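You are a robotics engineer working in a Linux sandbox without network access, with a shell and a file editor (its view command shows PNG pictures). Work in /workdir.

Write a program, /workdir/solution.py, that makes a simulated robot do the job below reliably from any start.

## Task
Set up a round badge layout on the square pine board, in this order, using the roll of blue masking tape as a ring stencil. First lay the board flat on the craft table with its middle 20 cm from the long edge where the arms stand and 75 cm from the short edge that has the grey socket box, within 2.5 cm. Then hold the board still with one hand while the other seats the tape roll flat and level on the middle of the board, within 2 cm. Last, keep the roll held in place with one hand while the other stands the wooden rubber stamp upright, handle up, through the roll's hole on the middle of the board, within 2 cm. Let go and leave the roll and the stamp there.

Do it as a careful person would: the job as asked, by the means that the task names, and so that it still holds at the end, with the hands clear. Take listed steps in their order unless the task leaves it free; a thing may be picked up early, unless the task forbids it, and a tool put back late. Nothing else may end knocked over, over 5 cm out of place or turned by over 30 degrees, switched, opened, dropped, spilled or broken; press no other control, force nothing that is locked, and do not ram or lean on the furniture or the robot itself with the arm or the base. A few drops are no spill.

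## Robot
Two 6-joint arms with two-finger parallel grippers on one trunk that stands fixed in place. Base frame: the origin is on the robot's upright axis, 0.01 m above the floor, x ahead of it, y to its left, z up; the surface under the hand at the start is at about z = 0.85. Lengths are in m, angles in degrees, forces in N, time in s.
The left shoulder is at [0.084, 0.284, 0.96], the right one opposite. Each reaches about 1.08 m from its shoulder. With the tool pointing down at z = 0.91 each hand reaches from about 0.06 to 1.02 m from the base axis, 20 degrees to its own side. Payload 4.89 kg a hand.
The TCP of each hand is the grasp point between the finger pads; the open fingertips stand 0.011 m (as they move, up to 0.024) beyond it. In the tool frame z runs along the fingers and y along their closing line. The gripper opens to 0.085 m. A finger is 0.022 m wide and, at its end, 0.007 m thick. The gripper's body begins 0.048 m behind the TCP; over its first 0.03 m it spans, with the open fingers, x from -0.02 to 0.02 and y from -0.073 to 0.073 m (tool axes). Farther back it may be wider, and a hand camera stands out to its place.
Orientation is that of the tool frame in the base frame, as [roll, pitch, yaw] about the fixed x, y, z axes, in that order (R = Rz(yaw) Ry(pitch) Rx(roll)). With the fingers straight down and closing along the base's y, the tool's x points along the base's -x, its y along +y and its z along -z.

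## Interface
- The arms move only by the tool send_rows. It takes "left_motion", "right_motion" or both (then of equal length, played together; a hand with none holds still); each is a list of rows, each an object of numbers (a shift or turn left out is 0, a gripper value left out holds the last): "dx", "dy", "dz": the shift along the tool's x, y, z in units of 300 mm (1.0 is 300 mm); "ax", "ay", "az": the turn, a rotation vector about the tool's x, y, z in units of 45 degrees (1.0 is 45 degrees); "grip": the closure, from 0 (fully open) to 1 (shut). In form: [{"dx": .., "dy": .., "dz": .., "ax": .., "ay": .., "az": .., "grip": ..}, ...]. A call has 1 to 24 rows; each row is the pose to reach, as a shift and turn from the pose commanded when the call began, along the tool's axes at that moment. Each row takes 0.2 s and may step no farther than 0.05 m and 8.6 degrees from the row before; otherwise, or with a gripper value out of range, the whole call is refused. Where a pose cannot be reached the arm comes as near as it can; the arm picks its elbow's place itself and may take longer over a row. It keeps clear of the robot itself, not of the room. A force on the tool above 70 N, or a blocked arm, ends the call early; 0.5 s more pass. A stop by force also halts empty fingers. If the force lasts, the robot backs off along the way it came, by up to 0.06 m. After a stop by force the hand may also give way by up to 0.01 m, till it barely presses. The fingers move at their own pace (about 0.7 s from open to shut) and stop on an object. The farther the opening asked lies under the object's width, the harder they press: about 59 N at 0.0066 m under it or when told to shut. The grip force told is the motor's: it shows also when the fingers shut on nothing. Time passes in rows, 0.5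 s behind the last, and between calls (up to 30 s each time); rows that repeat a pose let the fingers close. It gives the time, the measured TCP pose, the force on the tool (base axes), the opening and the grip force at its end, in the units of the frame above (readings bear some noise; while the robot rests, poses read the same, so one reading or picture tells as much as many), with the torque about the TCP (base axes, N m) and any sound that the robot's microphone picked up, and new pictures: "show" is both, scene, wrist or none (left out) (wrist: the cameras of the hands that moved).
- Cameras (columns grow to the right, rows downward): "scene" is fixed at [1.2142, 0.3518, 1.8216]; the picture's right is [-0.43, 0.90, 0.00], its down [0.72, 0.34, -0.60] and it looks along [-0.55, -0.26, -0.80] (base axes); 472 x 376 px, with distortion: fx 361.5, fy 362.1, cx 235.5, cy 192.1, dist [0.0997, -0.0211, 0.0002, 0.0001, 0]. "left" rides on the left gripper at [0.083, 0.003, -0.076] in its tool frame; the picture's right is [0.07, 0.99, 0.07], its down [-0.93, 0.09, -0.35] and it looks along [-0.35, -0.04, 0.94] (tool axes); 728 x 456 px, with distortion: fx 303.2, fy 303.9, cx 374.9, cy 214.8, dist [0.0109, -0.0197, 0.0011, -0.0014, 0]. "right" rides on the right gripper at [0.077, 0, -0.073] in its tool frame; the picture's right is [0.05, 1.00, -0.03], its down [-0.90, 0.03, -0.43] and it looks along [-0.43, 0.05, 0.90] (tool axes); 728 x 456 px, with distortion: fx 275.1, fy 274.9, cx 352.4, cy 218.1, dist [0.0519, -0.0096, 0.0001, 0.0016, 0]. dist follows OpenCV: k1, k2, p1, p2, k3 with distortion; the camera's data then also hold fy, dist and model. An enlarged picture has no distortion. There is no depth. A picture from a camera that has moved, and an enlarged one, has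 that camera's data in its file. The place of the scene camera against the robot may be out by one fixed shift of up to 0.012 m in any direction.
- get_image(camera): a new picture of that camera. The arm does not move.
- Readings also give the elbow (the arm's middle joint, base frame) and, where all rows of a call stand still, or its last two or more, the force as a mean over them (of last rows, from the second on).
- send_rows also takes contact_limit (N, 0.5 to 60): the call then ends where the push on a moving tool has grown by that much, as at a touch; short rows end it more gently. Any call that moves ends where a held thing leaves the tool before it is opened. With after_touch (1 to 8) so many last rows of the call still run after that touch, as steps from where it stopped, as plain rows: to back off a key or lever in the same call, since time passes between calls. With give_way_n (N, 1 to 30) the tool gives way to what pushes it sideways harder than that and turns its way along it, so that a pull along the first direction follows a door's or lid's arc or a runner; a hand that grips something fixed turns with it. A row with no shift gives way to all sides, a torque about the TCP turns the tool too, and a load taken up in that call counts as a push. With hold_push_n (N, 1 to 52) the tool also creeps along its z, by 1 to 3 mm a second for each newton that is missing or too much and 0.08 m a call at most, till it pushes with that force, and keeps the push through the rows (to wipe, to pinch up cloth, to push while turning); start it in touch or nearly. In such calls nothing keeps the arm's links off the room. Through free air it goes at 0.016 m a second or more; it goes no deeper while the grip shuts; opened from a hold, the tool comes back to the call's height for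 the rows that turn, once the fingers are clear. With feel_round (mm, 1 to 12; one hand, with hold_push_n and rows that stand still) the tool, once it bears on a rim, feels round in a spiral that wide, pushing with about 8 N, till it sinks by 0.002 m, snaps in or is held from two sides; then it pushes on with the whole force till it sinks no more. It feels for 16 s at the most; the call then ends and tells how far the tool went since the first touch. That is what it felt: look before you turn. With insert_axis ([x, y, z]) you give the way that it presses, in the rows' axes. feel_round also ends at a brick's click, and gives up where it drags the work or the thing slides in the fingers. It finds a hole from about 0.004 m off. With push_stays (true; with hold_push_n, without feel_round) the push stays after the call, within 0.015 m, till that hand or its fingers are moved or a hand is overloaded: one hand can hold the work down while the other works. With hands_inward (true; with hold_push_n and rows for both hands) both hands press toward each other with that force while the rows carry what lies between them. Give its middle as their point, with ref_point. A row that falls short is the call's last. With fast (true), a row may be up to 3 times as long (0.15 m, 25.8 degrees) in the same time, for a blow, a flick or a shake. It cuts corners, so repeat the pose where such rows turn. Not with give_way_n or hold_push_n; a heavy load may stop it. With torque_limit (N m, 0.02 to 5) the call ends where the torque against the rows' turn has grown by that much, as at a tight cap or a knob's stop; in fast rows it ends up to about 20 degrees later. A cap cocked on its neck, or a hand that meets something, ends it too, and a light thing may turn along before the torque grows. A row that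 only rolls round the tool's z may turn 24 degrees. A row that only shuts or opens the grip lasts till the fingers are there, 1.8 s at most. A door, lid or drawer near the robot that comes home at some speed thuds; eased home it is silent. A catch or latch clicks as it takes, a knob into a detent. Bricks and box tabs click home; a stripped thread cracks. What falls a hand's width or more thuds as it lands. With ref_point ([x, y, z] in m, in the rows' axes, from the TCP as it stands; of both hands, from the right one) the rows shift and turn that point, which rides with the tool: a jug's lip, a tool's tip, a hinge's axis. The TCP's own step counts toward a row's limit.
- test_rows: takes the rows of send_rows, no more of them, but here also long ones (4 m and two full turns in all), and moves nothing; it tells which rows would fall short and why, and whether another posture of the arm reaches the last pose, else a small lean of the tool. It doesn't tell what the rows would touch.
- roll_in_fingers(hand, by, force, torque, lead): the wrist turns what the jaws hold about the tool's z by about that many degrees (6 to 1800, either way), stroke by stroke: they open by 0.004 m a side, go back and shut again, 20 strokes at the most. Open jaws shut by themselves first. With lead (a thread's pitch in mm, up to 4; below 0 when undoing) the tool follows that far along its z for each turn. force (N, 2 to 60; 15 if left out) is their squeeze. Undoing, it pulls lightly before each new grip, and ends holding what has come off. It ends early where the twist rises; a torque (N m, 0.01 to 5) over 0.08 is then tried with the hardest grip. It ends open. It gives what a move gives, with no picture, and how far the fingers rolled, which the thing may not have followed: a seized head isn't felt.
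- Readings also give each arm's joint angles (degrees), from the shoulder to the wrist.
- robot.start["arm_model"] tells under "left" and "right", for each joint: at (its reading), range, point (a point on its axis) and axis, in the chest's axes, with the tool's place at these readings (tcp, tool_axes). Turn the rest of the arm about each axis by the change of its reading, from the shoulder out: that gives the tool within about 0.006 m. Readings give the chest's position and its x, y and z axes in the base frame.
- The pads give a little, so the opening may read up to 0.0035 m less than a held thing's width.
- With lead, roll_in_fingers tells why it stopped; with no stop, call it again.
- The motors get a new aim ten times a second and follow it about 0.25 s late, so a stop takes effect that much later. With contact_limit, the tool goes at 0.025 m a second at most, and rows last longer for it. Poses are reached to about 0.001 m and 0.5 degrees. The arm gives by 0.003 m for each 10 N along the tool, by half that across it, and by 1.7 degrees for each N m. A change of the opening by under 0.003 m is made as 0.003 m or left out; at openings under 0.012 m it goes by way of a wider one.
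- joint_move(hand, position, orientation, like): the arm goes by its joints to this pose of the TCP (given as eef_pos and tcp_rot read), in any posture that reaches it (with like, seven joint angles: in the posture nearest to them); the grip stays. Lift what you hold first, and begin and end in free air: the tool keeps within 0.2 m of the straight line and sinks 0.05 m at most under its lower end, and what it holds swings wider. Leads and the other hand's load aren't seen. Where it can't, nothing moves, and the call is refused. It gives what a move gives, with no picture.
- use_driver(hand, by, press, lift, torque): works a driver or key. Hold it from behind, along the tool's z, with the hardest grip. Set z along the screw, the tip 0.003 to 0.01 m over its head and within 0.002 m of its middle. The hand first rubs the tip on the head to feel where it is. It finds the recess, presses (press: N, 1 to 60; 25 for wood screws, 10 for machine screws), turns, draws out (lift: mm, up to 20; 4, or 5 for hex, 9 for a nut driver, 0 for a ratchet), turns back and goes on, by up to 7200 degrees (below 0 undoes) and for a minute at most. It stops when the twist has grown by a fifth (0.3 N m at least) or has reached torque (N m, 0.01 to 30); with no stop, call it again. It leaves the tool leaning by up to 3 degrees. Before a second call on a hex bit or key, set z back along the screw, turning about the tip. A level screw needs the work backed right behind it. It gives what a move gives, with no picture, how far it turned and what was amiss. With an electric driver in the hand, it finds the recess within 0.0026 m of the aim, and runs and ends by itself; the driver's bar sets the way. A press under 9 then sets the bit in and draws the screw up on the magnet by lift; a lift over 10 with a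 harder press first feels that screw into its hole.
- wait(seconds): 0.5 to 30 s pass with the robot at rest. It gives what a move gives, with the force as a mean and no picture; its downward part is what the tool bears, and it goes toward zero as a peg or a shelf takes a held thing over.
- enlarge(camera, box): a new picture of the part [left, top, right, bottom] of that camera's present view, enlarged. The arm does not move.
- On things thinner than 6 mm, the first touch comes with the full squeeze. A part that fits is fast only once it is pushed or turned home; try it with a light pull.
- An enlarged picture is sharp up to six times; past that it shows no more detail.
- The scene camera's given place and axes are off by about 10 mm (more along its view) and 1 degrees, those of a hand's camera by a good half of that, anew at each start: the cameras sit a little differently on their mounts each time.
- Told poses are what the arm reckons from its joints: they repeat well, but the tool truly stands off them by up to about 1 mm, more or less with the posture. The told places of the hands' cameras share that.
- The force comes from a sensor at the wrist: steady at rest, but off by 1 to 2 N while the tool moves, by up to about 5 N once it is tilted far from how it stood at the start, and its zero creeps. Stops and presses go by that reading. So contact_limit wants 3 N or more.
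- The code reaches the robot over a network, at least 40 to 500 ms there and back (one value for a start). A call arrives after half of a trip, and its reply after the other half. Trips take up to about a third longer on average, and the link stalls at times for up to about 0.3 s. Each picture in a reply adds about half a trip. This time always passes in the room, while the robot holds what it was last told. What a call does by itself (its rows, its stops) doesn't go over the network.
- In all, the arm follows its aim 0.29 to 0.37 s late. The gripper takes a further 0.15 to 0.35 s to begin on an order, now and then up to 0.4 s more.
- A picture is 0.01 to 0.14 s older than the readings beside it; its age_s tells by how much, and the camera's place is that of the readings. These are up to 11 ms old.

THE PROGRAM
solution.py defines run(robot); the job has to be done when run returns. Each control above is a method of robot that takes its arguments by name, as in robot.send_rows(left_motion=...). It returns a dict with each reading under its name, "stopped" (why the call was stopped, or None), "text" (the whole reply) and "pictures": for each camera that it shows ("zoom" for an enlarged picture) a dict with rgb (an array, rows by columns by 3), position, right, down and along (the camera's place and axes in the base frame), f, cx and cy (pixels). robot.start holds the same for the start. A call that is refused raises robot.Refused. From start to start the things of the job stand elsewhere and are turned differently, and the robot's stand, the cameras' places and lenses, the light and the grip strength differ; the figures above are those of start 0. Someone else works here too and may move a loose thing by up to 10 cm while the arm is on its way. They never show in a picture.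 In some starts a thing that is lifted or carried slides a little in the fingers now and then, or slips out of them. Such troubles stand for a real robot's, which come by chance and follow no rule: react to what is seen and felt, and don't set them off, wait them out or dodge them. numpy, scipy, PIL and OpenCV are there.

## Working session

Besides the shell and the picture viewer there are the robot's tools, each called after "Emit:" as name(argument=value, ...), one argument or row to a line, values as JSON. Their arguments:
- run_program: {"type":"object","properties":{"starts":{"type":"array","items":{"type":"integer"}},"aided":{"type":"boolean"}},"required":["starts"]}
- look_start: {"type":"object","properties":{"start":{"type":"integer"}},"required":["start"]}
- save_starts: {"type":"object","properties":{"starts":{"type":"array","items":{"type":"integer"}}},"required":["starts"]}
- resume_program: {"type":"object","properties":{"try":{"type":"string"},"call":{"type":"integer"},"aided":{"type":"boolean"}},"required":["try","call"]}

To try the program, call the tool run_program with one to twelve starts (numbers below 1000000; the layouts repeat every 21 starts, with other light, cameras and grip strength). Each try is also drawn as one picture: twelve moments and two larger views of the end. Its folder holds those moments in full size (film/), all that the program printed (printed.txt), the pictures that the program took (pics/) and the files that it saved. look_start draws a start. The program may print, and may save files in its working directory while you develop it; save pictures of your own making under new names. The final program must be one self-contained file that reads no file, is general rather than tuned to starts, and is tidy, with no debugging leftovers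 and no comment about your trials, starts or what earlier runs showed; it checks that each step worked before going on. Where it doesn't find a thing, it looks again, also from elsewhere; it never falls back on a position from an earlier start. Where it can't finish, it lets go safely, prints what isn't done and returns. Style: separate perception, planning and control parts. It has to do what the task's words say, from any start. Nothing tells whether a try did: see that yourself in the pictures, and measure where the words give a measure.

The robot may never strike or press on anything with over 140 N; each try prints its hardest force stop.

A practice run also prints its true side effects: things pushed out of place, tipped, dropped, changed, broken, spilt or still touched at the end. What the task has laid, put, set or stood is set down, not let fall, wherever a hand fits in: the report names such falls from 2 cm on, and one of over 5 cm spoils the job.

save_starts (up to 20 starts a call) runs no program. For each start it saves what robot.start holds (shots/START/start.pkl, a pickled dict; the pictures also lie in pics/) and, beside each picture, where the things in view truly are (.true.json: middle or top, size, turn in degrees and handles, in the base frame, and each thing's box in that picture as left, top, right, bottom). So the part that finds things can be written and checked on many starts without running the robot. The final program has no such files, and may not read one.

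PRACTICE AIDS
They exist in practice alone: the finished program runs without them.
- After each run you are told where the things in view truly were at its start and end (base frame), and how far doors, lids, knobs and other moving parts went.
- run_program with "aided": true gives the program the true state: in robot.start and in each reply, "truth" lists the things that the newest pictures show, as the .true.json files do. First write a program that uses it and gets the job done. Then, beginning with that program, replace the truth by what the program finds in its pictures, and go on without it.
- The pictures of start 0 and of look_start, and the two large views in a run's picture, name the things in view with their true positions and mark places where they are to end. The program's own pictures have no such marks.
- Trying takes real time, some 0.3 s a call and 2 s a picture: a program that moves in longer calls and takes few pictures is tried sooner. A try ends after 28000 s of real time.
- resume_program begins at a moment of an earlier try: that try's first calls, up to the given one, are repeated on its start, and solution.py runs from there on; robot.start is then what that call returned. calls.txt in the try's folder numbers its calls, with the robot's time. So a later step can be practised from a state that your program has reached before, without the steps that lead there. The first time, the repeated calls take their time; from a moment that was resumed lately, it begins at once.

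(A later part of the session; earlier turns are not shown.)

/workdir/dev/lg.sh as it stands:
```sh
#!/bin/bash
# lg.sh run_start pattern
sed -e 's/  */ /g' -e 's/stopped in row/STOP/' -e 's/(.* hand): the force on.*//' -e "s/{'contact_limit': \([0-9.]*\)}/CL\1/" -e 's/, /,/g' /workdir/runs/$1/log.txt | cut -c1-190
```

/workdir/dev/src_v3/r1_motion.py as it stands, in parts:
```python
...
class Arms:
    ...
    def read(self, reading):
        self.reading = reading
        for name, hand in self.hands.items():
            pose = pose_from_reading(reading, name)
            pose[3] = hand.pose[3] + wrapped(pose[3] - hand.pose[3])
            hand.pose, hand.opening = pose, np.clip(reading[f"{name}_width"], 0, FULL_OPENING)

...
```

```bash
cd /workdir && cat dev/build.sh && ls runs | tail -15 && dev/lg.sh 027_start32 | cut -c1-220 | tail -80
```

```text
#!/bin/bash
# build.sh [dev]  -> solution.py
cd /workdir; cat src/*.py > solution.py; [ "$1" = dev ] && cat dev/tail.py >> solution.py
python -m py_compile solution.py && rm -rf __pycache__; wc -l solution.py
025_start164
025_start165
025_start166
025_start167
025_start168
027_start1012
027_start1014
027_start1015
027_start165
027_start32
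027_start49
027_start61
027_start68
027_start90
027_start93
 #73 t181.4 r n5 g [ 0.611 -0.207 0.922 -49.9 -0.1 -0.3 ] w0.0167 F[0.0,0.3,-1.7] T[-0.09,0.06,0.01] oF8.3 
CARRY [ 0.611 -0.207 0.922 -49.9 -0.1 -0.3 ] -> [ 0.741 0.048 0.932 -50. -0.1 -0.1 ] rise 0.000 edge 0.03
 #74 t188.7 r n24 g [ 0.766 -0.007 0.926 -37.3 -1.2 -0.1 ] w0.0164 F[0.7,0.2,-1.7] T[-0.08,0.12,-0.01] oF8.2 
 #75 t190.5 r n5 g [ 0.741 0.047 0.933 -50.1 0.1 0.1 ] w0.0164 F[0.0,-0.1,-1.8] T[-0.04,0.03,-0.02] oF8.2 
INHAND v26 tape roll used True q0.99 shift [-0.4 0.9 -4.7] tilt 0.6 err [0.7 1. 1.6] blind [1.1 0.1 6.3] truetilt 0 age 0
 #79 t193.9 r n19 g CL4.5 [ 0.741 0.048 0.905 -50.1 0. 0.1 ] w0.0164 F[-0.3,-0.1,0.6] T[-0.11,0.01,-0.01] oF8.4 STOP 13 
TOUCH 2.4
 #80 t195.8 r n3 g0.45 [ 0.74 0.048 0.905 -50.1 0. -0.4 ] w0.0464 F[0.1,0.4,-0.1] T[-0.04,0.01,0.0] oF8.1 
 #81 t198.3 r n9 g [ 0.74 0.047 0.98 -50.1 0. -0.4 ] w0.0464 F[0.1,0.4,-0.5] T[-0.06,0.0,-0.02] oF8.3 
 #82 t199.8 l n4 g [ 0.831 0.17 0.917 -30.2 0. -22.1 ] w0.0 F[1.3,-1.1,-1.1] T[0.08,0.21,-0.09] oF-0.5 
review
park right
 #83 t204.8 r n21 g [ 0.52 -0.44 1.189 0.2 -0.3 0.1 ] w0.0464 F[0.2,0.1,-0.2] T[-0.03,0.01,0.0] oF0.2 
locate left board
 #84 t210.6 l n24 g [ 0.814 0.137 1.051 56.5 19.1 -0.7 ] w0.0 F[0.8,-0.8,-0.6] T[0.08,0.13,-0.04] oF0.1 
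 #85 t211.9 l n3 g [ 0.814 0.134 1.058 59.8 19.9 -0.3 ] w0.0 F[1.0,-1.2,-1.0] T[0.11,0.18,-0.08] oF0.3 
 #86 t214.2 l n3 g0.0 [ 0.814 0.134 1.058 59.8 20. -0.3 ] w0.0851 F[0.8,-1.5,-0.9] T[0.15,0.14,-0.07] oF-0.1 
SEE v28 board [0.777 0.077 0.864] yaw 21 s0.980 q1.00 T0 err [-0. 0.1 2.9] -0d tilt 0 age 0
park right
locate left tape roll
 #88 t216.9 l n7 g [ 0.808 0.131 0.98 60.3 20. 0.2 ] w0.0851 F[0.6,-1.2,0.2] T[0.16,0.09,-0.04] oF0.0 
SEE v29 tape roll [0.775 0.077 0.876] yaw -0 s0.986 q1.00 T0 err [-0.2 0.4 3.1] 0d tilt 0 age 0
park left
 #90 t221.2 l n17 g [ 0.52 0.44 1.189 0.1 -0.1 0.1 ] w0.0851 F[0.6,-0.8,-0.7] T[0.1,0.09,-0.01] oF-0.3 
locate right stamp
 #91 t224.6 r n13 g [ 0.715 -0.485 0.978 0.2 20.1 0.1 ] w0.0464 F[0.1,-0.7,0.4] T[0.1,-0.03,-0.04] oF-0.5 
 #92 t226.6 r n3 g0.0 [ 0.715 -0.485 0.978 0.2 20.1 0.1 ] w0.0851 F[0.5,-0.7,0.4] T[0.11,0.03,-0.04] oF-0.6 
SEE v30 stamp [ 0.66 -0.488 0.864] yaw 100 s1.000 q1.00 T0 err [ 0.6 -0.2 3. ] -0d tilt 0 age 0
stand_stamp
holding left tape roll 
park right
 #94 t232.0 r n13 g [ 0.52 -0.438 1.19 0. 0. 0.1 ] w0.0851 F[-0.1,0.4,0.0] T[-0.04,-0.01,-0.01] oF-0.3 
 #95 t234.5 l n3 g1.0 [ 0.52 0.44 1.189 0.2 -0.1 0.1 ] w0.0 F[0.4,0.0,-0.2] T[0.0,0.05,0.0] oF0.0 
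 #96 t238.7 l n17 g [ 0.773 0.136 0.969 -0.3 0. -42. ] w0.0 F[1.0,0.7,0.0] T[-0.09,0.13,-0.13] oF0.2 
 #97 t243.8 l n19 g CL4.5 [ 0.775 0.138 0.918 0.2 -0.1 -42.1 ] w0.0 F[0.7,0.3,0.1] T[-0.12,0.07,-0.08] oF0.0 STOP 19 
TOUCH -5.1
 #98 t245.5 l n5 g {'hold_push_n': 8,'push_stays': True} [ 0.775 0.138 0.918 0.2 -0.2 -42.3 ] w0.0 F[-0.7,0.1,8.5] T[-0.18,0.13,-0.09] oF0.1 
locate right tape roll
 #99 t250.6 r n21 g [ 0.793 0.024 0.97 -75. 20. 0.1 ] w0.0851 F[-0.9,0.4,0.4] T[-0.09,-0.15,-0.05] oF8.3 
SEE v31 tape roll [0.776 0.077 0.876] yaw 0 s0.997 q1.00 T0 err [0.8 0.2 3.2] 0d tilt 0 age 0
take right stamp
 #101 t252.6 r n3 g0.31 [ 0.793 0.024 0.97 -75. 20. 0.1 ] w0.0583 F[-0.4,0.6,0.4] T[-0.1,-0.07,-0.02] oF8.3 
 #102 t258.1 r n23 g [ 0.659 -0.489 0.998 9.9 -10. -0.2 ] w0.0583 F[-0.1,1.6,-0.5] T[-0.23,-0.02,-0.05] oF8.3 
SEE v32 stamp [ 0.659 -0.488 0.864] yaw 100 s0.987 q0.88 T0 err [-0.1 -0.2 2.5] -0d tilt 0 age 0
 #104 t262.9 r n18 g CL4.5 [ 0.658 -0.487 0.931 9.8 -9.8 0.3 ] w0.0583 F[0.3,1.1,0.3] T[-0.16,0.04,0.0] oF8.5 
TOUCH None
CONTRA v33 False stamp [ 0.659 -0.488 0.864] yaw 100 s0.987 q0.88 T0 err [-0.1 -0.2 2.5] -0d tilt 0 age 0
 #106 t265.2 r n3 g1.0 [ 0.658 -0.487 0.932 9.8 -9.9 0.3 ] w0.0311 F[0.1,0.9,0.4] T[-0.18,0.0,-0.03] oF8.3 
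set_down right stamp
 #107 t266.9 r n5 g [ 0.657 -0.488 0.962 9.8 -9.9 0.3 ] w0.0311 F[-0.2,0.8,-1.1] T[-0.12,-0.05,-0.05] oF8.4 
ROUTE cost 0.0 max 1.6 end 1.6
CARRY [ 0.657 -0.488 0.962 9.8 -9.9 0.3 ] -> [ 0.774 0.077 0.987 50.077 -9.9 0.3 ] rise 0.003 edge 0.06
 #108 t273.9 r n24 g [ 0.708 -0.099 0.967 20.2 -41.5 0.2 ] w0.0311 F[-0.7,3.1,-1.4] T[-0.3,-0.14,-0.28] oF8.7 
 #109 t277.6 r n15 g [ 0.774 0.077 0.986 50.2 -9.9 0.4 ] w0.0311 F[0.0,0.9,-0.5] T[-0.13,0.0,-0.01] oF8.5 
INHAND v34 stamp used True q0.94 shift [-1. 1.8 -2.9] tilt 1.9 err [ 1.1 -0.7 0.5] blind [ 1.6 -1.5 3.4] truetilt 0 age 0
 #113 t282.1 r n22 g CL4.5 [ 0.774 0.077 0.944 50.2 -9.9 0.3 ] w0.0311 F[-0.2,0.5,0.3] T[-0.08,-0.07,-0.01] oF8.3 STOP 18 
TOUCH 0.2
 #114 t284.0 r n3 g0.31 [ 0.774 0.077 0.944 50.2 -10. 0.4 ] w0.0589 F[-0.3,0.7,0.1] T[-0.1,-0.05,-0.01] oF8.4 
 #115 t286.3 r n8 g [ 0.774 0.077 1.009 50.2 -10. 0.4 ] w0.0589 F[-0.2,1.0,-0.5] T[-0.16,-0.03,-0.04] oF8.3 
 #116 t287.8 l n4 g [ 0.775 0.138 0.94 0.2 -0.1 -42. ] w0.0 F[1.3,0.3,-0.2] T[-0.06,0.15,-0.18] oF-0.7 
review
park right
 #117 t292.8 r n21 g [ 0.519 -0.438 1.192 -0.1 -0.2 -0.1 ] w0.0589 F[0.2,1.1,0.0] T[-0.15,0.04,-0.02] oF0.1 
locate left board
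 #118 t298.4 l n24 g [ 0.81 0.135 1.057 54.3 18.3 -3.8 ] w0.0 F[0.8,-0.6,-1.1] T[0.0,0.13,-0.06] oF0.1 
 #119 t300.0 l n4 g [ 0.814 0.135 1.058 60. 20.1 0.1 ] w0.0 F[0.6,-1.0,-0.5] T[0.09,0.11,-0.05] oF0.0 
 #120 t302.2 l n3 g0.0 [ 0.814 0.135 1.058 60. 20.1 0.1 ] w0.0848 F[0.5,-1.1,-0.5] T[0.1,0.09,-0.05] oF0.2 
SEE v36 board [0.777 0.077 0.864] yaw 21 s0.980 q1.00 T0 err [-0.1 0.2 2.9] -0d tilt 0 age 0
park right
locate left tape roll
 #122 t304.9 l n7 g [ 0.808 0.13 0.979 60. 20.2 0.1 ] w0.0848 F[1.4,-0.8,-0.2] T[0.09,0.2,-0.07] oF0.0 
SEE v37 tape roll [0.775 0.077 0.876] yaw -0 s0.986 q1.00 T0 err [0. 0.5 3.1] 0d tilt 0 age 0
park right
locate left stamp
 #124 t306.8 l n5 g [ 0.808 0.131 1. 59.9 19.7 -0.1 ] w0.0848 F[1.9,-0.1,-0.8] T[-0.01,0.26,-0.09] oF-0.3 
SEE v38 stamp [0.775 0.078 0.876] yaw 141 s0.991 q0.88 T0 err [-0.3 0.4 2.4] 1d tilt 0 age 0
park right
park left
 #126 t311.4 l n17 g [0.518 0.439 1.189 0.2 0.1 0.1 ] w0.0848 F[0.8,0.0,-0.7] T[0.01,0.12,0.0] oF0.0 
cpu 30 MB 436
```

```bash
cd /workdir && cat src/r2_job.py
```

```text
# Poses of the left and the right hand that show the table's near half from all sides.
SURVEY = np.array([
    [[0.66, 0.76, 1.20, -15, 5, 0], [0.66, -0.02, 1.20, -15, 5, 0]],
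    [[0.62, 0.55, 1.20, 0, 0, 0], [0.62, -0.15, 1.20, 0, 0, 0]],
    [[0.64, 0.33, 1.20, 0, 10, 0], [0.64, -0.35, 1.20, 0, 10, 0]],
    [[0.62, 0.10, 1.20, 10, -8, 0], [0.62, -0.58, 1.20, 10, -8, 0]],
    [[0.75, 0.05, 1.19, 70, 15, -10], [0.75, -0.65, 1.19, 60, 10, -10]],
    [[0.88, 0.10, 1.19, 125, 30, -10], [0.90, -0.60, 1.19, 120, 25, -10]],
    [[0.93, 0.33, 1.19, 135, 30, -10], [0.93, -0.35, 1.19, 140, 30, -10]],
    [[0.85, 0.58, 1.19, 90, 10, -18], [0.86, -0.15, 1.19, 110, 15, -22]],
    [[0.76, 0.45, 1.19, 20, 0, 0], [0.76, -0.30, 1.19, 20, 0, 0]],
])
SURVEY_SHIFTS = np.array([[0, 0], [-0.05, 0.07], [-0.04, -0.09]])
LOOK_DISTANCE = {Board: 0.29, Roll: 0.2, Stamp: 0.22}
HOLDING_FORCE, JAM_FORCE = 8, 15
MOST_ROUNDS = 16


class Job:
    """The steps of the job; each checks its own outcome."""

    def __init__(self, robot):
        self.arms = Arms(robot)
        self.hands = self.arms.hands
        self.scene, self.cameras = None, {}
        self.steps = {Board: self.lay_board, Roll: self.seat_roll, Stamp: self.stand_stamp}
        self.done = set()

    def other(self, hand):
        return self.hands[OTHER[hand.name]]

    # Getting about

    def travel(self, hand, goal, carried=()):
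        route = plan_route(self.scene, hand, self.other(hand), goal, carried)
        stopped = self.arms.move(hand, route[1:], CARRY_STEP if carried else FREE_STEP)
        if stopped:
            raise Trouble(stopped)

    def park(self, hand):
        if effort(hand.pose, PARKED[hand.name]) > 0.02:
            self.travel(hand, PARKED[hand.name])

    # Looking

    def sweep(self, shift):
        """Views of both hands' cameras from high above everything on the table."""
        self.arms.move_both([make_pose(self.hands[name].pose, SURVEY[0, 0, 2]) for name in HANDS])
        views = []
        for poses in SURVEY + make_pose(shift, 0):
            with suppress(Trouble):
                self.arms.move_both(poses)
            views += [self.arms.picture(hand) for hand in self.hands.values()]
        return views

    def survey(self):
        """Calibrate the cameras; returns the table, the job's things and the map of heights."""
        for shift in SURVEY_SHIFTS:
            views = self.sweep(shift)
            series = {name: [view for view in views if view.hand == name] for name in HANDS}
            self.cameras = {name: Camera(series[name]) for name in HANDS}
            table = find_table(views, self.cameras["right"].features)
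            if table is None or not shows_socket_box(views, table):
                continue
            for name, camera in self.cameras.items():
                camera.paper = np.median([view.paper for view in series[name]], 0)
            things = {kind: best_guess(likely_places(kind(), views, WORKSPACE, table.z), views)
                      for kind in self.steps}
            if all(things.values()):
                return table, things, height_map(views, table, things[Board])
        raise Trouble("the table's corner, the board, the roll or the stamp was not found")

    def view(self, hand):
        view = self.arms.picture(hand)
        self.cameras[hand.name].adjust(view)
        return view

    def look(self, hand, kind, farther, earlier=()):
        """A view on the thing's last known place, from another side than the earlier ones."""
        opened = replace(hand, opening=FULL_OPENING)
        self.travel(hand, plan_look(self.scene, opened, self.other(hand), self.cameras[hand.name],
                                    self.scene.things[kind].foot, LOOK_DISTANCE[kind] + farther,
                                    [view.place for view in earlier]))
        self.arms.set_opening(hand, opened.opening)
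        return self.view(hand)

    def locate(self, hand, kind):
        """Measure where the thing is now; look from other places until it is found."""
        views = []
        for farther, within in ((0, 0.04), (0.08, 0.14), (0.08, 0.2), (0.12, 0.3), (0.12, 0.3)):
            views.append(self.look(hand, kind, farther, views))
            if (self.scene.update(kind, views[-1:], within)
                    or len(views) > 1 and self.scene.update(kind, views, within)):
                return self.scene.things[kind]
        raise Trouble(f"the {kind.name} was not found again")

    def review(self):
        """With the hands clear, see which steps still hold and where the next step's thing is."""
        for kind in self.steps:
            hand = nearer_hand(self.hands, self.scene.things[kind].xy)
            self.park(self.other(hand))
            self.locate(hand, kind)
            if not self.scene.in_place(kind):
                self.done.discard(kind)
            if kind not in self.done:
                return

    # Step 1: the board

    def sees_board_unmoved(self, hand):
        """Check the board with the idle hand's camera; the pushing hand's sees little of it."""
        unmoved = False
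        with suppress(Trouble):
            unmoved = self.scene.confirms(Board, self.look(hand, Board, 0.07))
        self.park(hand)
        return unmoved

    def push_board(self, wary):
        """Make one push toward the mark, unless the board has moved; returns the pushing hand."""
        name, stroke, outcome = plan_push(self.scene, self.hands)
        hand = self.hands[name]
        self.park(self.other(hand))
        self.arms.set_opening(hand, FULL_OPENING)
        self.travel(hand, raised(stroke[0], PUSH_HOVER))
        touch = self.arms.lower(hand, stroke[0], 0.005) or 0.0
        if touch < BOARD_HEIGHT / 2:
            stroke = raised(stroke, touch + PUSH_GAP)
            self.arms.move(hand, stroke[0])
            if not wary or self.sees_board_unmoved(self.other(hand)):
                self.arms.move(hand, stroke[1:], 0.02, contact_limit=JAM_FORCE)
                self.scene.things[Board] = outcome
                back = unit(stroke[-2, :2] - stroke[-1, :2])
                self.arms.move(hand, hand.pose + make_pose(0.008 * back, 0.002))
        self.arms.lift(hand, PUSH_HOVER)
        return hand

    def lay_board(self):
        false_alarm = False
        for _ in range(10):
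            before = self.scene.things[Board]
            if length(before.xy - self.scene.mark) < 0.55 * BOARD_TOLERANCE:
                return
            after = self.locate(self.push_board(wary=not false_alarm), Board)
            false_alarm = length(after.xy - before.xy) < 0.005
        raise Trouble("the board does not come to its mark")

    # Holding and carrying

    @contextmanager
    def holding(self, hand, kind, pose):
        """Keep the thing pressed down at its rim, with shut fingers in this pose."""
        self.park(self.other(hand))
        self.arms.set_opening(hand, 0)
        self.travel(hand, raised(pose, HOLD_HOVER))
        least_force = self.arms.upward_force(hand) + HOLDING_FORCE / 3
        try:
            touch = self.arms.lower(hand, pose, 0.007)
            if touch is None or touch > 0.007:
                raise Trouble(f"the {kind.name} is not under the holding hand")
            self.arms.stay(hand, 5, hold_push_n=HOLDING_FORCE, push_stays=True,
                           insert_axis=(-tool_axes(hand.pose)[2]).tolist())
            if self.arms.upward_force(hand) < least_force:
                raise Trouble(f"the {kind.name} is not held")
            yield
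            if self.arms.upward_force(hand) < least_force:
                raise Trouble(f"the hold on the {kind.name} was lost")
        finally:
            self.arms.lift(hand, 0.025)

    def grip(self, hand, kind, pose, wary):
        """Go down to the pose and shut the fingers; whether they hold the thing."""
        handling = HANDLING[kind]
        touch = self.arms.lower(hand, pose, 0) or 0.0
        if touch < BOARD_HEIGHT and not (wary and self.scene.contradicts(kind, self.view(hand))):
            if touch:
                self.arms.lift(hand, 0.003)
            self.arms.set_opening(hand, 0)
            if abs(hand.opening - handling.width) < 0.007:
                return True
            self.arms.set_opening(hand, handling.opening)
        self.arms.move(hand, raised(pose, handling.empty_hover), CARRY_STEP)
        return False

    def take(self, hand, goal):
        """Grip a thing so that it can be set down at its goal, once two looks agree on its place."""
        kind = type(goal)
        handling, confirmed = HANDLING[kind], False
        self.arms.set_opening(hand, handling.opening)
        for attempt in range(7):
            expected = self.scene.things[kind]
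            pick = plan_pick(self.scene, hand, self.other(hand), goal)
            self.travel(hand, raised(pick, handling.empty_hover))
            ready = self.scene.update(kind, [self.view(hand)], 0.12) or confirmed
            thing = self.scene.things[kind] if ready else self.locate(hand, kind)
            if abs(thing.tilt - expected.tilt) > 45:
                raise Trouble(f"the {kind.name} has tipped")
            unmoved = length(thing.foot - expected.foot) < 0.007
            confirmed = unmoved and not ready
            pick[:3] += thing.world(kind.grip_centre) - expected.world(kind.grip_centre)
            if ready and unmoved and self.grip(hand, kind, pick, wary=attempt < 3):
                return Grasp(thing, hand.pose)
        raise Trouble(f"the {kind.name} could not be gripped")

    def sight_grasp(self, hand, grasp):
        """The grasp as the cameras near it show it now, since things slide in the fingers."""
        expected = grasp.thing_at(hand.pose)
        views = [self.view(each) for each in self.hands.values()
                 if length(each.pose[:3] - expected.foot) < 0.2]
        if sum(share_in_sight(expected, view) for view in views) < 0.35:
            return grasp
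        seen = find_in_hand(expected, views, hand.pose)
        if seen is None:
            raise Trouble(f"the {expected.name} has turned in the fingers")
        return Grasp(seen, hand.pose)

    def set_down(self, hand, grasp, goal):
        """Carry the gripped thing over its goal and lower it till it bears there."""
        kind = type(goal)
        handling = HANDLING[kind]

        def check_grip():
            if hand.opening < handling.width / 2:
                raise Trouble(f"the {kind.name} slipped out of the fingers")

        def hover():
            check_grip()
            hand.load = grasp.load()
            pose = plan_place(self.scene, hand, self.other(hand), grasp, goal)
            self.travel(hand, raised(pose, handling.loaded_hover), (kind,))
            check_grip()
            return pose

        for again in range(3):
            self.arms.lift(hand, 0.03)
            place = hover()
            seen = self.sight_grasp(hand, grasp)
            if again or length(seen.thing_at(hand.pose).foot - grasp.thing_at(hand.pose).foot) > 0.006:
                grasp = seen
                place = hover()
            touch = self.arms.lower(hand, place, 0.012)
            check_grip()
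            barely_held = hand.opening < handling.width - 0.003
            if touch is not None and (-0.008 < touch < 0.012 or barely_held):
                return
        raise Trouble(f"the {kind.name} does not come down in its place")

    def bring(self, hand, goal):
        """Fetch a thing, set it down at its goal, or else where it was, and let go of it."""
        kind = type(goal)
        handling = HANDLING[kind]
        grasp = self.take(hand, goal)
        try:
            self.set_down(hand, grasp, goal)
            placed = goal.spun(grasp.thing_at(hand.pose).yaw - goal.yaw)
            self.scene.things[kind] = replace(placed, support=grasp.thing.support)
        except Trouble:
            if hand.opening > handling.width / 2:
                with suppress(Trouble):
                    self.travel(hand, raised(grasp.pose, handling.loaded_hover), (kind,))
                self.arms.lower(hand, raised(hand.pose, grasp.pose[2] - hand.pose[2]), 0.02)
            below = grasp.thing_at(hand.pose).xy
            self.scene.things[kind] = kind(at_height(below, self.scene.ground(below)))
            raise
        finally:
            self.arms.set_opening(hand, handling.opening)
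            hand.load = NO_LOAD
            self.arms.lift(hand, handling.empty_hover)

    # Steps 2 and 3: the roll and the stamp

    def set_stamp_aside(self):
        """Stand a stamp that has fallen over, or is in the way, on a free place of the table."""
        for regrip_cost in (REGRIP_COST, MOST_COST):
            hand, goal = plan_setting_aside(self.scene, self.hands, regrip_cost)
            self.park(self.other(hand))
            self.bring(hand, goal)
            if self.locate(hand, Stamp).tilt < MOST_TILT:
                return
        raise Trouble("the stamp does not stand")

    def seat_roll(self):
        goal = Roll(self.scene.board_middle)
        if length(self.scene.things[Stamp].xy - goal.xy) < Roll.radius + Stamp.radius:
            self.set_stamp_aside()
        worker, holder, pose = plan_teamwork(self.scene, self.hands, goal, Board)
        with self.holding(holder, Board, pose):
            self.bring(worker, goal)

    def stand_stamp(self):
        if self.scene.things[Stamp].tilt > 5 * MOST_TILT:
            self.set_stamp_aside()
        goal = Stamp(self.scene.things[Roll].foot)
        worker, holder, pose = plan_teamwork(self.scene, self.hands, goal, Roll)
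        with self.holding(holder, Roll, pose):
            goal.foot = self.locate(worker, Roll).foot
            if not self.scene.in_place(Roll):
                raise Trouble("the tape roll has left its place")
            self.bring(worker, goal)

    # The whole job

    def undone(self):
        return [kind for kind in self.steps if kind not in self.done]

    def work(self):
        """Do the steps in their order, with a review after each step and each setback."""
        self.scene = Scene(*self.survey())
        for round_number in range(MOST_ROUNDS):
            try:
                if round_number:
                    self.review()
                if not self.undone():
                    return
                kind = self.undone()[0]
                self.steps[kind]()
                self.done.add(kind)
            except Trouble as trouble:
                print(f"Setback: {trouble}.")
        raise Trouble("there were too many setbacks")

    def withdraw(self):
        if self.scene:
            for hand in sorted(self.hands.values(), key=lambda hand: -hand.pose[2]):
                with suppress(Trouble):
                    self.park(hand)


def run(robot):
    job = Job(robot)
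    try:
        job.work()
        print("Done: the board is on its mark, with the tape roll and the stamp on its middle.")
    except Trouble as trouble:
        missing = ", ".join(f"placing the {kind.name}" for kind in job.undone())
        print(f"Not done: {missing or 'the last check'}, because {trouble}.")
    job.withdraw()
```

```bash
cd /workdir && dev/lg.sh 027_start32 | cut -c1-200 | grep -n -B22 -A14 TROUBLE | head -70
```

```text
22- #42 t99.1 l n9 g [ 0.751 0.141 1.058 105. 20.1 -0.2 ] w0.0851 F[0.3,0.5,-0.9] T[-0.13,0.03,-0.06] oF-0.2 
23-SEE v19 board [0.776 0.078 0.864] yaw 21 s0.978 q1.00 T0 err [-0.9 1. 2.9] -0d tilt 0 age 0
24-review
25-park right
26-locate left board
27- #44 t101.4 l n5 g [ 0.761 0.144 1.057 105. 20.1 -0.2 ] w0.0851 F[0.5,0.8,-0.3] T[-0.15,0.06,-0.07] oF-0.1 
28-SEE v20 board [0.776 0.078 0.864] yaw 21 s0.979 q1.00 T0 err [-0.6 0.8 2.9] -0d tilt 0 age 0
29-park left
30- #46 t107.5 l n24 g [ 0.522 0.442 1.191 -0.1 0.1 -0.1 ] w0.0851 F[0.6,-0.4,-0.6] T[0.06,0.08,0.0] oF0.0 
31- #47 t108.5 l n1 g [ 0.52 0.44 1.19 -0.1 0.1 -0.1 ] w0.0851 F[0.9,0.3,-0.3] T[-0.05,0.12,0.0] oF0.2 
32-locate right tape roll
33- #48 t112.3 r n15 g [ 0.702 -0.187 0.96 -14.6 19.7 0.2 ] w0.0851 F[-0.2,-0.4,0.6] T[0.08,-0.11,-0.03] oF-0.7 
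34-SEE v21 tape roll [ 0.648 -0.177 0.864] yaw 0 s0.998 q1.00 T0 err [1. 0.2 3.5] 0d tilt 0 age 0
35-seat_roll
36-holding left board 
37-park right
38- #50 t118.2 r n15 g [ 0.52 -0.439 1.19 -0.1 0.1 -0. ] w0.0851 F[-0.1,0.5,-0.5] T[-0.07,0.01,-0.03] oF-0.6 
39- #51 t120.5 l n3 g1.0 [ 0.52 0.44 1.19 -0.1 0.1 -0.1 ] w0.0 F[1.0,-0.2,-0.6] T[0.02,0.15,0.0] oF-0.1 
40- #52 t124.7 l n17 g [ 0.829 0.17 0.945 -30.1 0.2 -22.1 ] w0.0 F[1.2,-1.1,0.3] T[0.14,0.15,-0.08] oF0.0 
41- #53 t129.2 l n19 g CL4.5 [ 0.83 0.17 0.896 -30.1 -0. -21.6 ] w0.0 F[0.9,-1.2,4.0] T[0.17,0.25,-0.08] oF-0.5 
42-TOUCH None
43- #54 t130.8 l n4 g [ 0.83 0.171 0.918 -30.1 -0. -21.6 ] w0.0 F[1.3,-1.6,-0.5] T[0.2,0.18,-0.1] oF-0.2 
44:TROUBLE in seat_roll the board is not under the holding hand
45-review
46-park right
47-locate left board
48- #55 t136.4 l n24 g [ 0.813 0.136 1.058 60. 20.3 -0. ] w0.0 F[1.4,-0.8,-1.6] T[0.03,0.23,-0.08] oF-0.2 
49- #56 t137.3 l n1 g [ 0.813 0.136 1.057 59.9 19.8 -0.2 ] w0.0 F[1.6,-1.2,-0.6] T[0.13,0.22,-0.1] oF-0.5 
50- #57 t139.8 l n3 g0.0 [ 0.813 0.135 1.057 59.9 19.8 -0.2 ] w0.0851 F[1.6,-1.3,-0.5] T[0.15,0.23,-0.1] oF-0.2 
51-SEE v22 board [0.777 0.077 0.864] yaw 21 s0.980 q1.00 T0 err [-0.3 0.3 2.9] -0d tilt 0 age 0
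52-park left
53- #59 t144.5 l n17 g [ 0.52 0.44 1.191 0.4 0.1 -0. ] w0.0851 F[-0.1,-0.2,-0.9] T[0.04,-0.03,0.0] oF-0.2 
54-locate right tape roll
55- #60 t148.3 r n15 g [ 0.703 -0.188 0.958 -15.1 20.1 0. ] w0.0851 F[-0.1,-0.6,0.4] T[0.1,-0.07,-0.03] oF-0.5 
56-SEE v23 tape roll [ 0.648 -0.177 0.864] yaw 0 s0.997 q1.00 T0 err [1.1 0.2 3.5] 0d tilt 0 age 0
57-seat_roll
58-holding left board 
```

```bash
cd /workdir && cat src/r1_motion.py && dev/lg.sh 027_start32 | cut -c1-200 | sed -n 58,72p; grep -h -A6 '^holding' runs/02[2-7]*/log.txt | grep -c . ; python3 - <<'E'
import glob,re
vals={'board':[],'tape':[]}
for f in sorted(glob.glob('/workdir/runs/02[2-7]*/log.txt')):
    L=open(f).read().splitlines()
    k=None
    for l in L:
        s=l.strip()
        if s.startswith('holding'):
            k='board' if 'board' in s else 'tape'
        elif k and s.startswith('TOUCH'):
            vals[k].append(s.split()[1]);k=None
for k,v in vals.items():
    print(k,sorted(float(x) for x in v if x!='None'),v.count('None'))
E
```

```text
# ======================================================================================
# Control
# ======================================================================================

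MOST_ROWS, ROW_SHIFT, ROW_TURN = 24, 0.3, 45
FREE_STEP, CARRY_STEP, GUARDED_STEP, FEELING_STEP = 0.035, 0.02, 0.005, 0.0015
LIGHT_TOUCH = 4.5


class Arms:
    """Moves the hands and keeps their state up to date."""

    def __init__(self, robot):
        self.robot, self.reading = robot, robot.start
        self.hands = {name: Hand(name, ArmModel(robot.start, name), np.zeros(6), 0.0, NO_LOAD)
                      for name in HANDS}
        self.read(robot.start)

    def read(self, reading):
        self.reading = reading
        for name, hand in self.hands.items():
            pose = pose_from_reading(reading, name)
            pose[3] = hand.pose[3] + wrapped(pose[3] - hand.pose[3])
            hand.pose, hand.opening = pose, np.clip(reading[f"{name}_width"], 0, FULL_OPENING)

    def upward_force(self, hand):
        return self.reading[f"{hand.name}_ft_force"][2]

    def play(self, paths, opening=None, **options):
        """Send each named hand through its poses; why it was stopped, or None."""
        for first in range(0, max(map(len, paths.values())), MOST_ROWS):
            motions = {}
            for name, path in paths.items():
                start, poses = self.hands[name].pose, path[first:first + MOST_ROWS]
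                shifts = (poses[:, :3] - start[:3]) @ tool_axes(start) / ROW_SHIFT
                turns = Rotation.from_matrix(tool_axes(start).T @ tool_axes(poses))
                values = np.c_[shifts, turns.as_rotvec(degrees=True) / ROW_TURN].tolist()
                grip = {} if opening is None else {"grip": float(1 - opening / FULL_OPENING)}
                motions[f"{name}_motion"] = [dict(zip(("dx", "dy", "dz", "ax", "ay", "az"), row), **grip)
                                             for row in values]
            try:
                self.read(self.robot.send_rows(**motions, **options))
            except self.robot.Refused as refusal:
                raise Trouble(f"a move was refused: {refusal}") from refusal
            if self.reading["stopped"]:
                return self.reading["stopped"]
            if "hold_push_n" not in options:
                for name, path in paths.items():
                    self.check_arrival(self.hands[name], path[:first + MOST_ROWS][-1])
        return None

    @staticmethod
    def check_arrival(hand, aim):
        turn = Rotation.from_matrix(tool_axes(hand.pose).T @ tool_axes(aim)).magnitude()
        if length((hand.pose - aim)[:3]) > 0.012 or np.degrees(turn) > 2.5:
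            hand.out_of_reach.append(aim)
            raise Trouble(f"the {hand.name} hand fell short")

    def move(self, hand, poses, step=FREE_STEP, **options):
        path = between(np.vstack([hand.pose, poses]), step)
        return self.play({hand.name: np.vstack([path, path[-1]])}, **options)

    def move_both(self, poses):
        starts = np.array([self.hands[name].pose for name in HANDS])
        count = max(len(between(pair, FREE_STEP)) for pair in np.stack([starts, poses], 1))
        parts = np.r_[np.arange(1, count + 1) / count, 1][:, None]
        return self.play({name: start + parts * (end - start)
                          for name, start, end in zip(HANDS, starts, poses)})

    def stay(self, hand, rows, **options):
        return self.play({hand.name: np.tile(hand.pose, (rows, 1))}, **options)

    def set_opening(self, hand, opening):
        if abs(hand.opening - opening) > 0.003:
            self.stay(hand, 3, opening=opening)

    def lower(self, hand, pose, beyond):
        """Go down to the pose and so far beyond; how far above it a touch came, or None."""
        slowly = between(np.array([raised(pose, 0.007), raised(pose, -beyond)]), FEELING_STEP)
        path = np.vstack([between(np.array([hand.pose, raised(pose, hand.pose[2] - pose[2]),
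                                            raised(pose, 0.007)]), GUARDED_STEP), slowly])
        if self.play({hand.name: path}, contact_limit=LIGHT_TOUCH):
            return hand.pose[2] - pose[2]
        return None

    def lift(self, hand, by):
        return self.move(hand, raised(hand.pose, by), 0.01)

    def picture(self, hand):
        picture = self.robot.get_image(camera=hand.name)["pictures"][hand.name]
        view = View(picture, hand.name, hand.pose, hand.opening)
        other = replace(self.hands[OTHER[hand.name]], load=NO_LOAD)
        (centres,), radii = other.balls(other.pose)
        view.hide(centres, radii + 0.004)
        return view


holding left board 
park right
 #62 t154.3 r n15 g [ 0.52 -0.44 1.19 0.1 -0.1 0.1 ] w0.0851 F[0.0,0.3,-0.5] T[-0.06,0.01,-0.01] oF-0.5 
 #63 t156.5 l n3 g1.0 [ 0.519 0.44 1.19 0.3 0.1 -0. ] w0.0 F[1.4,-0.1,-0.7] T[0.0,0.19,-0.01] oF-0.6 
 #64 t160.7 l n17 g [ 0.829 0.169 0.945 -30.2 0. -22.1 ] w0.0 F[1.0,-1.2,-0.7] T[0.12,0.16,-0.06] oF-0.2 
 #65 t165.4 l n19 g CL4.5 [ 0.83 0.17 0.896 -30.2 0. -22.1 ] w0.0 F[1.7,-0.7,1.1] T[0.09,0.22,-0.08] oF-0.5 STOP 19 
TOUCH -4.5
 #66 t167.1 l n5 g {'hold_push_n': 8,'push_stays': True} [ 0.83 0.17 0.896 -30.2 -0.1 -22.2 ] w0.0 F[0.2,-0.8,8.2] T[0.14,0.27,-0.06] oF-0.3 
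take right tape roll
 #67 t169.1 r n3 g0.45 [ 0.52 -0.44 1.19 0.1 -0.2 0.1 ] w0.0464 F[0.3,0.3,-0.4] T[-0.04,0.05,-0.02] oF8.1 
 #68 t172.5 r n13 g [ 0.612 -0.207 0.966 -49.9 -0.1 0.1 ] w0.0464 F[0.0,0.1,0.0] T[-0.04,0.0,-0.01] oF8.3 
SEE v24 tape roll [ 0.647 -0.176 0.864] yaw -0 s0.996 q1.00 T0 err [0.4 0.7 3.4] 0d tilt 0 age 0
 #70 t177.4 r n20 g CL4.5 [ 0.611 -0.206 0.891 -49.9 -0.1 0.1 ] w0.0464 F[-0.1,0.6,0.3] T[-0.08,-0.02,0.0] oF8.1 
TOUCH None
CONTRA v25 False tape roll [ 0.647 -0.176 0.864] yaw -0 s0.996 q1.00 T0 err [0.4 0.7 3.4] 0d tilt 0 age 0
855
board [-4.5, -3.0, -2.9, -2.8, -2.8, -2.2, -2.2, -2.2, -2.2, -2.1, -2.0, -2.0, -1.9, -1.8, -1.8, -1.7, -1.7, -1.7, -1.7, -1.6, -1.6, -1.4, -1.3, -1.3, -1.3, -1.3, -1.3, -1.2, -1.2, -1.2, -1.2, -1.2, -1.2, -1.0, -0.9, -0.9, -0.9, -0.8, -0.7, -0.7, -0.4, -0.4, -0.4, -0.3, -0.3, -0.2, -0.1, -0.0, 0.1, 0.6, 1.0] 1
tape [-5.1, -3.3, -3.2, -3.0, -2.9, -2.9, -2.7, -2.7, -2.6, -2.6, -2.6, -2.6, -2.5, -2.5, -2.4, -2.4, -2.4, -2.4, -2.3, -2.2, -2.2, -2.2, -2.0, -1.8, -1.8, -1.8, -1.8, -1.7, -1.7, -1.7, -1.7, -1.6, -1.6, -1.5, -1.5, -1.4, -1.4, -1.3, -1.3, -1.3, -1.2, -1.2, -1.2, -1.1, -1.0, -0.8, -0.7, -0.6, -0.6, -0.5, -0.5, -0.4, -0.2, -0.2, 0.3] 0
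```

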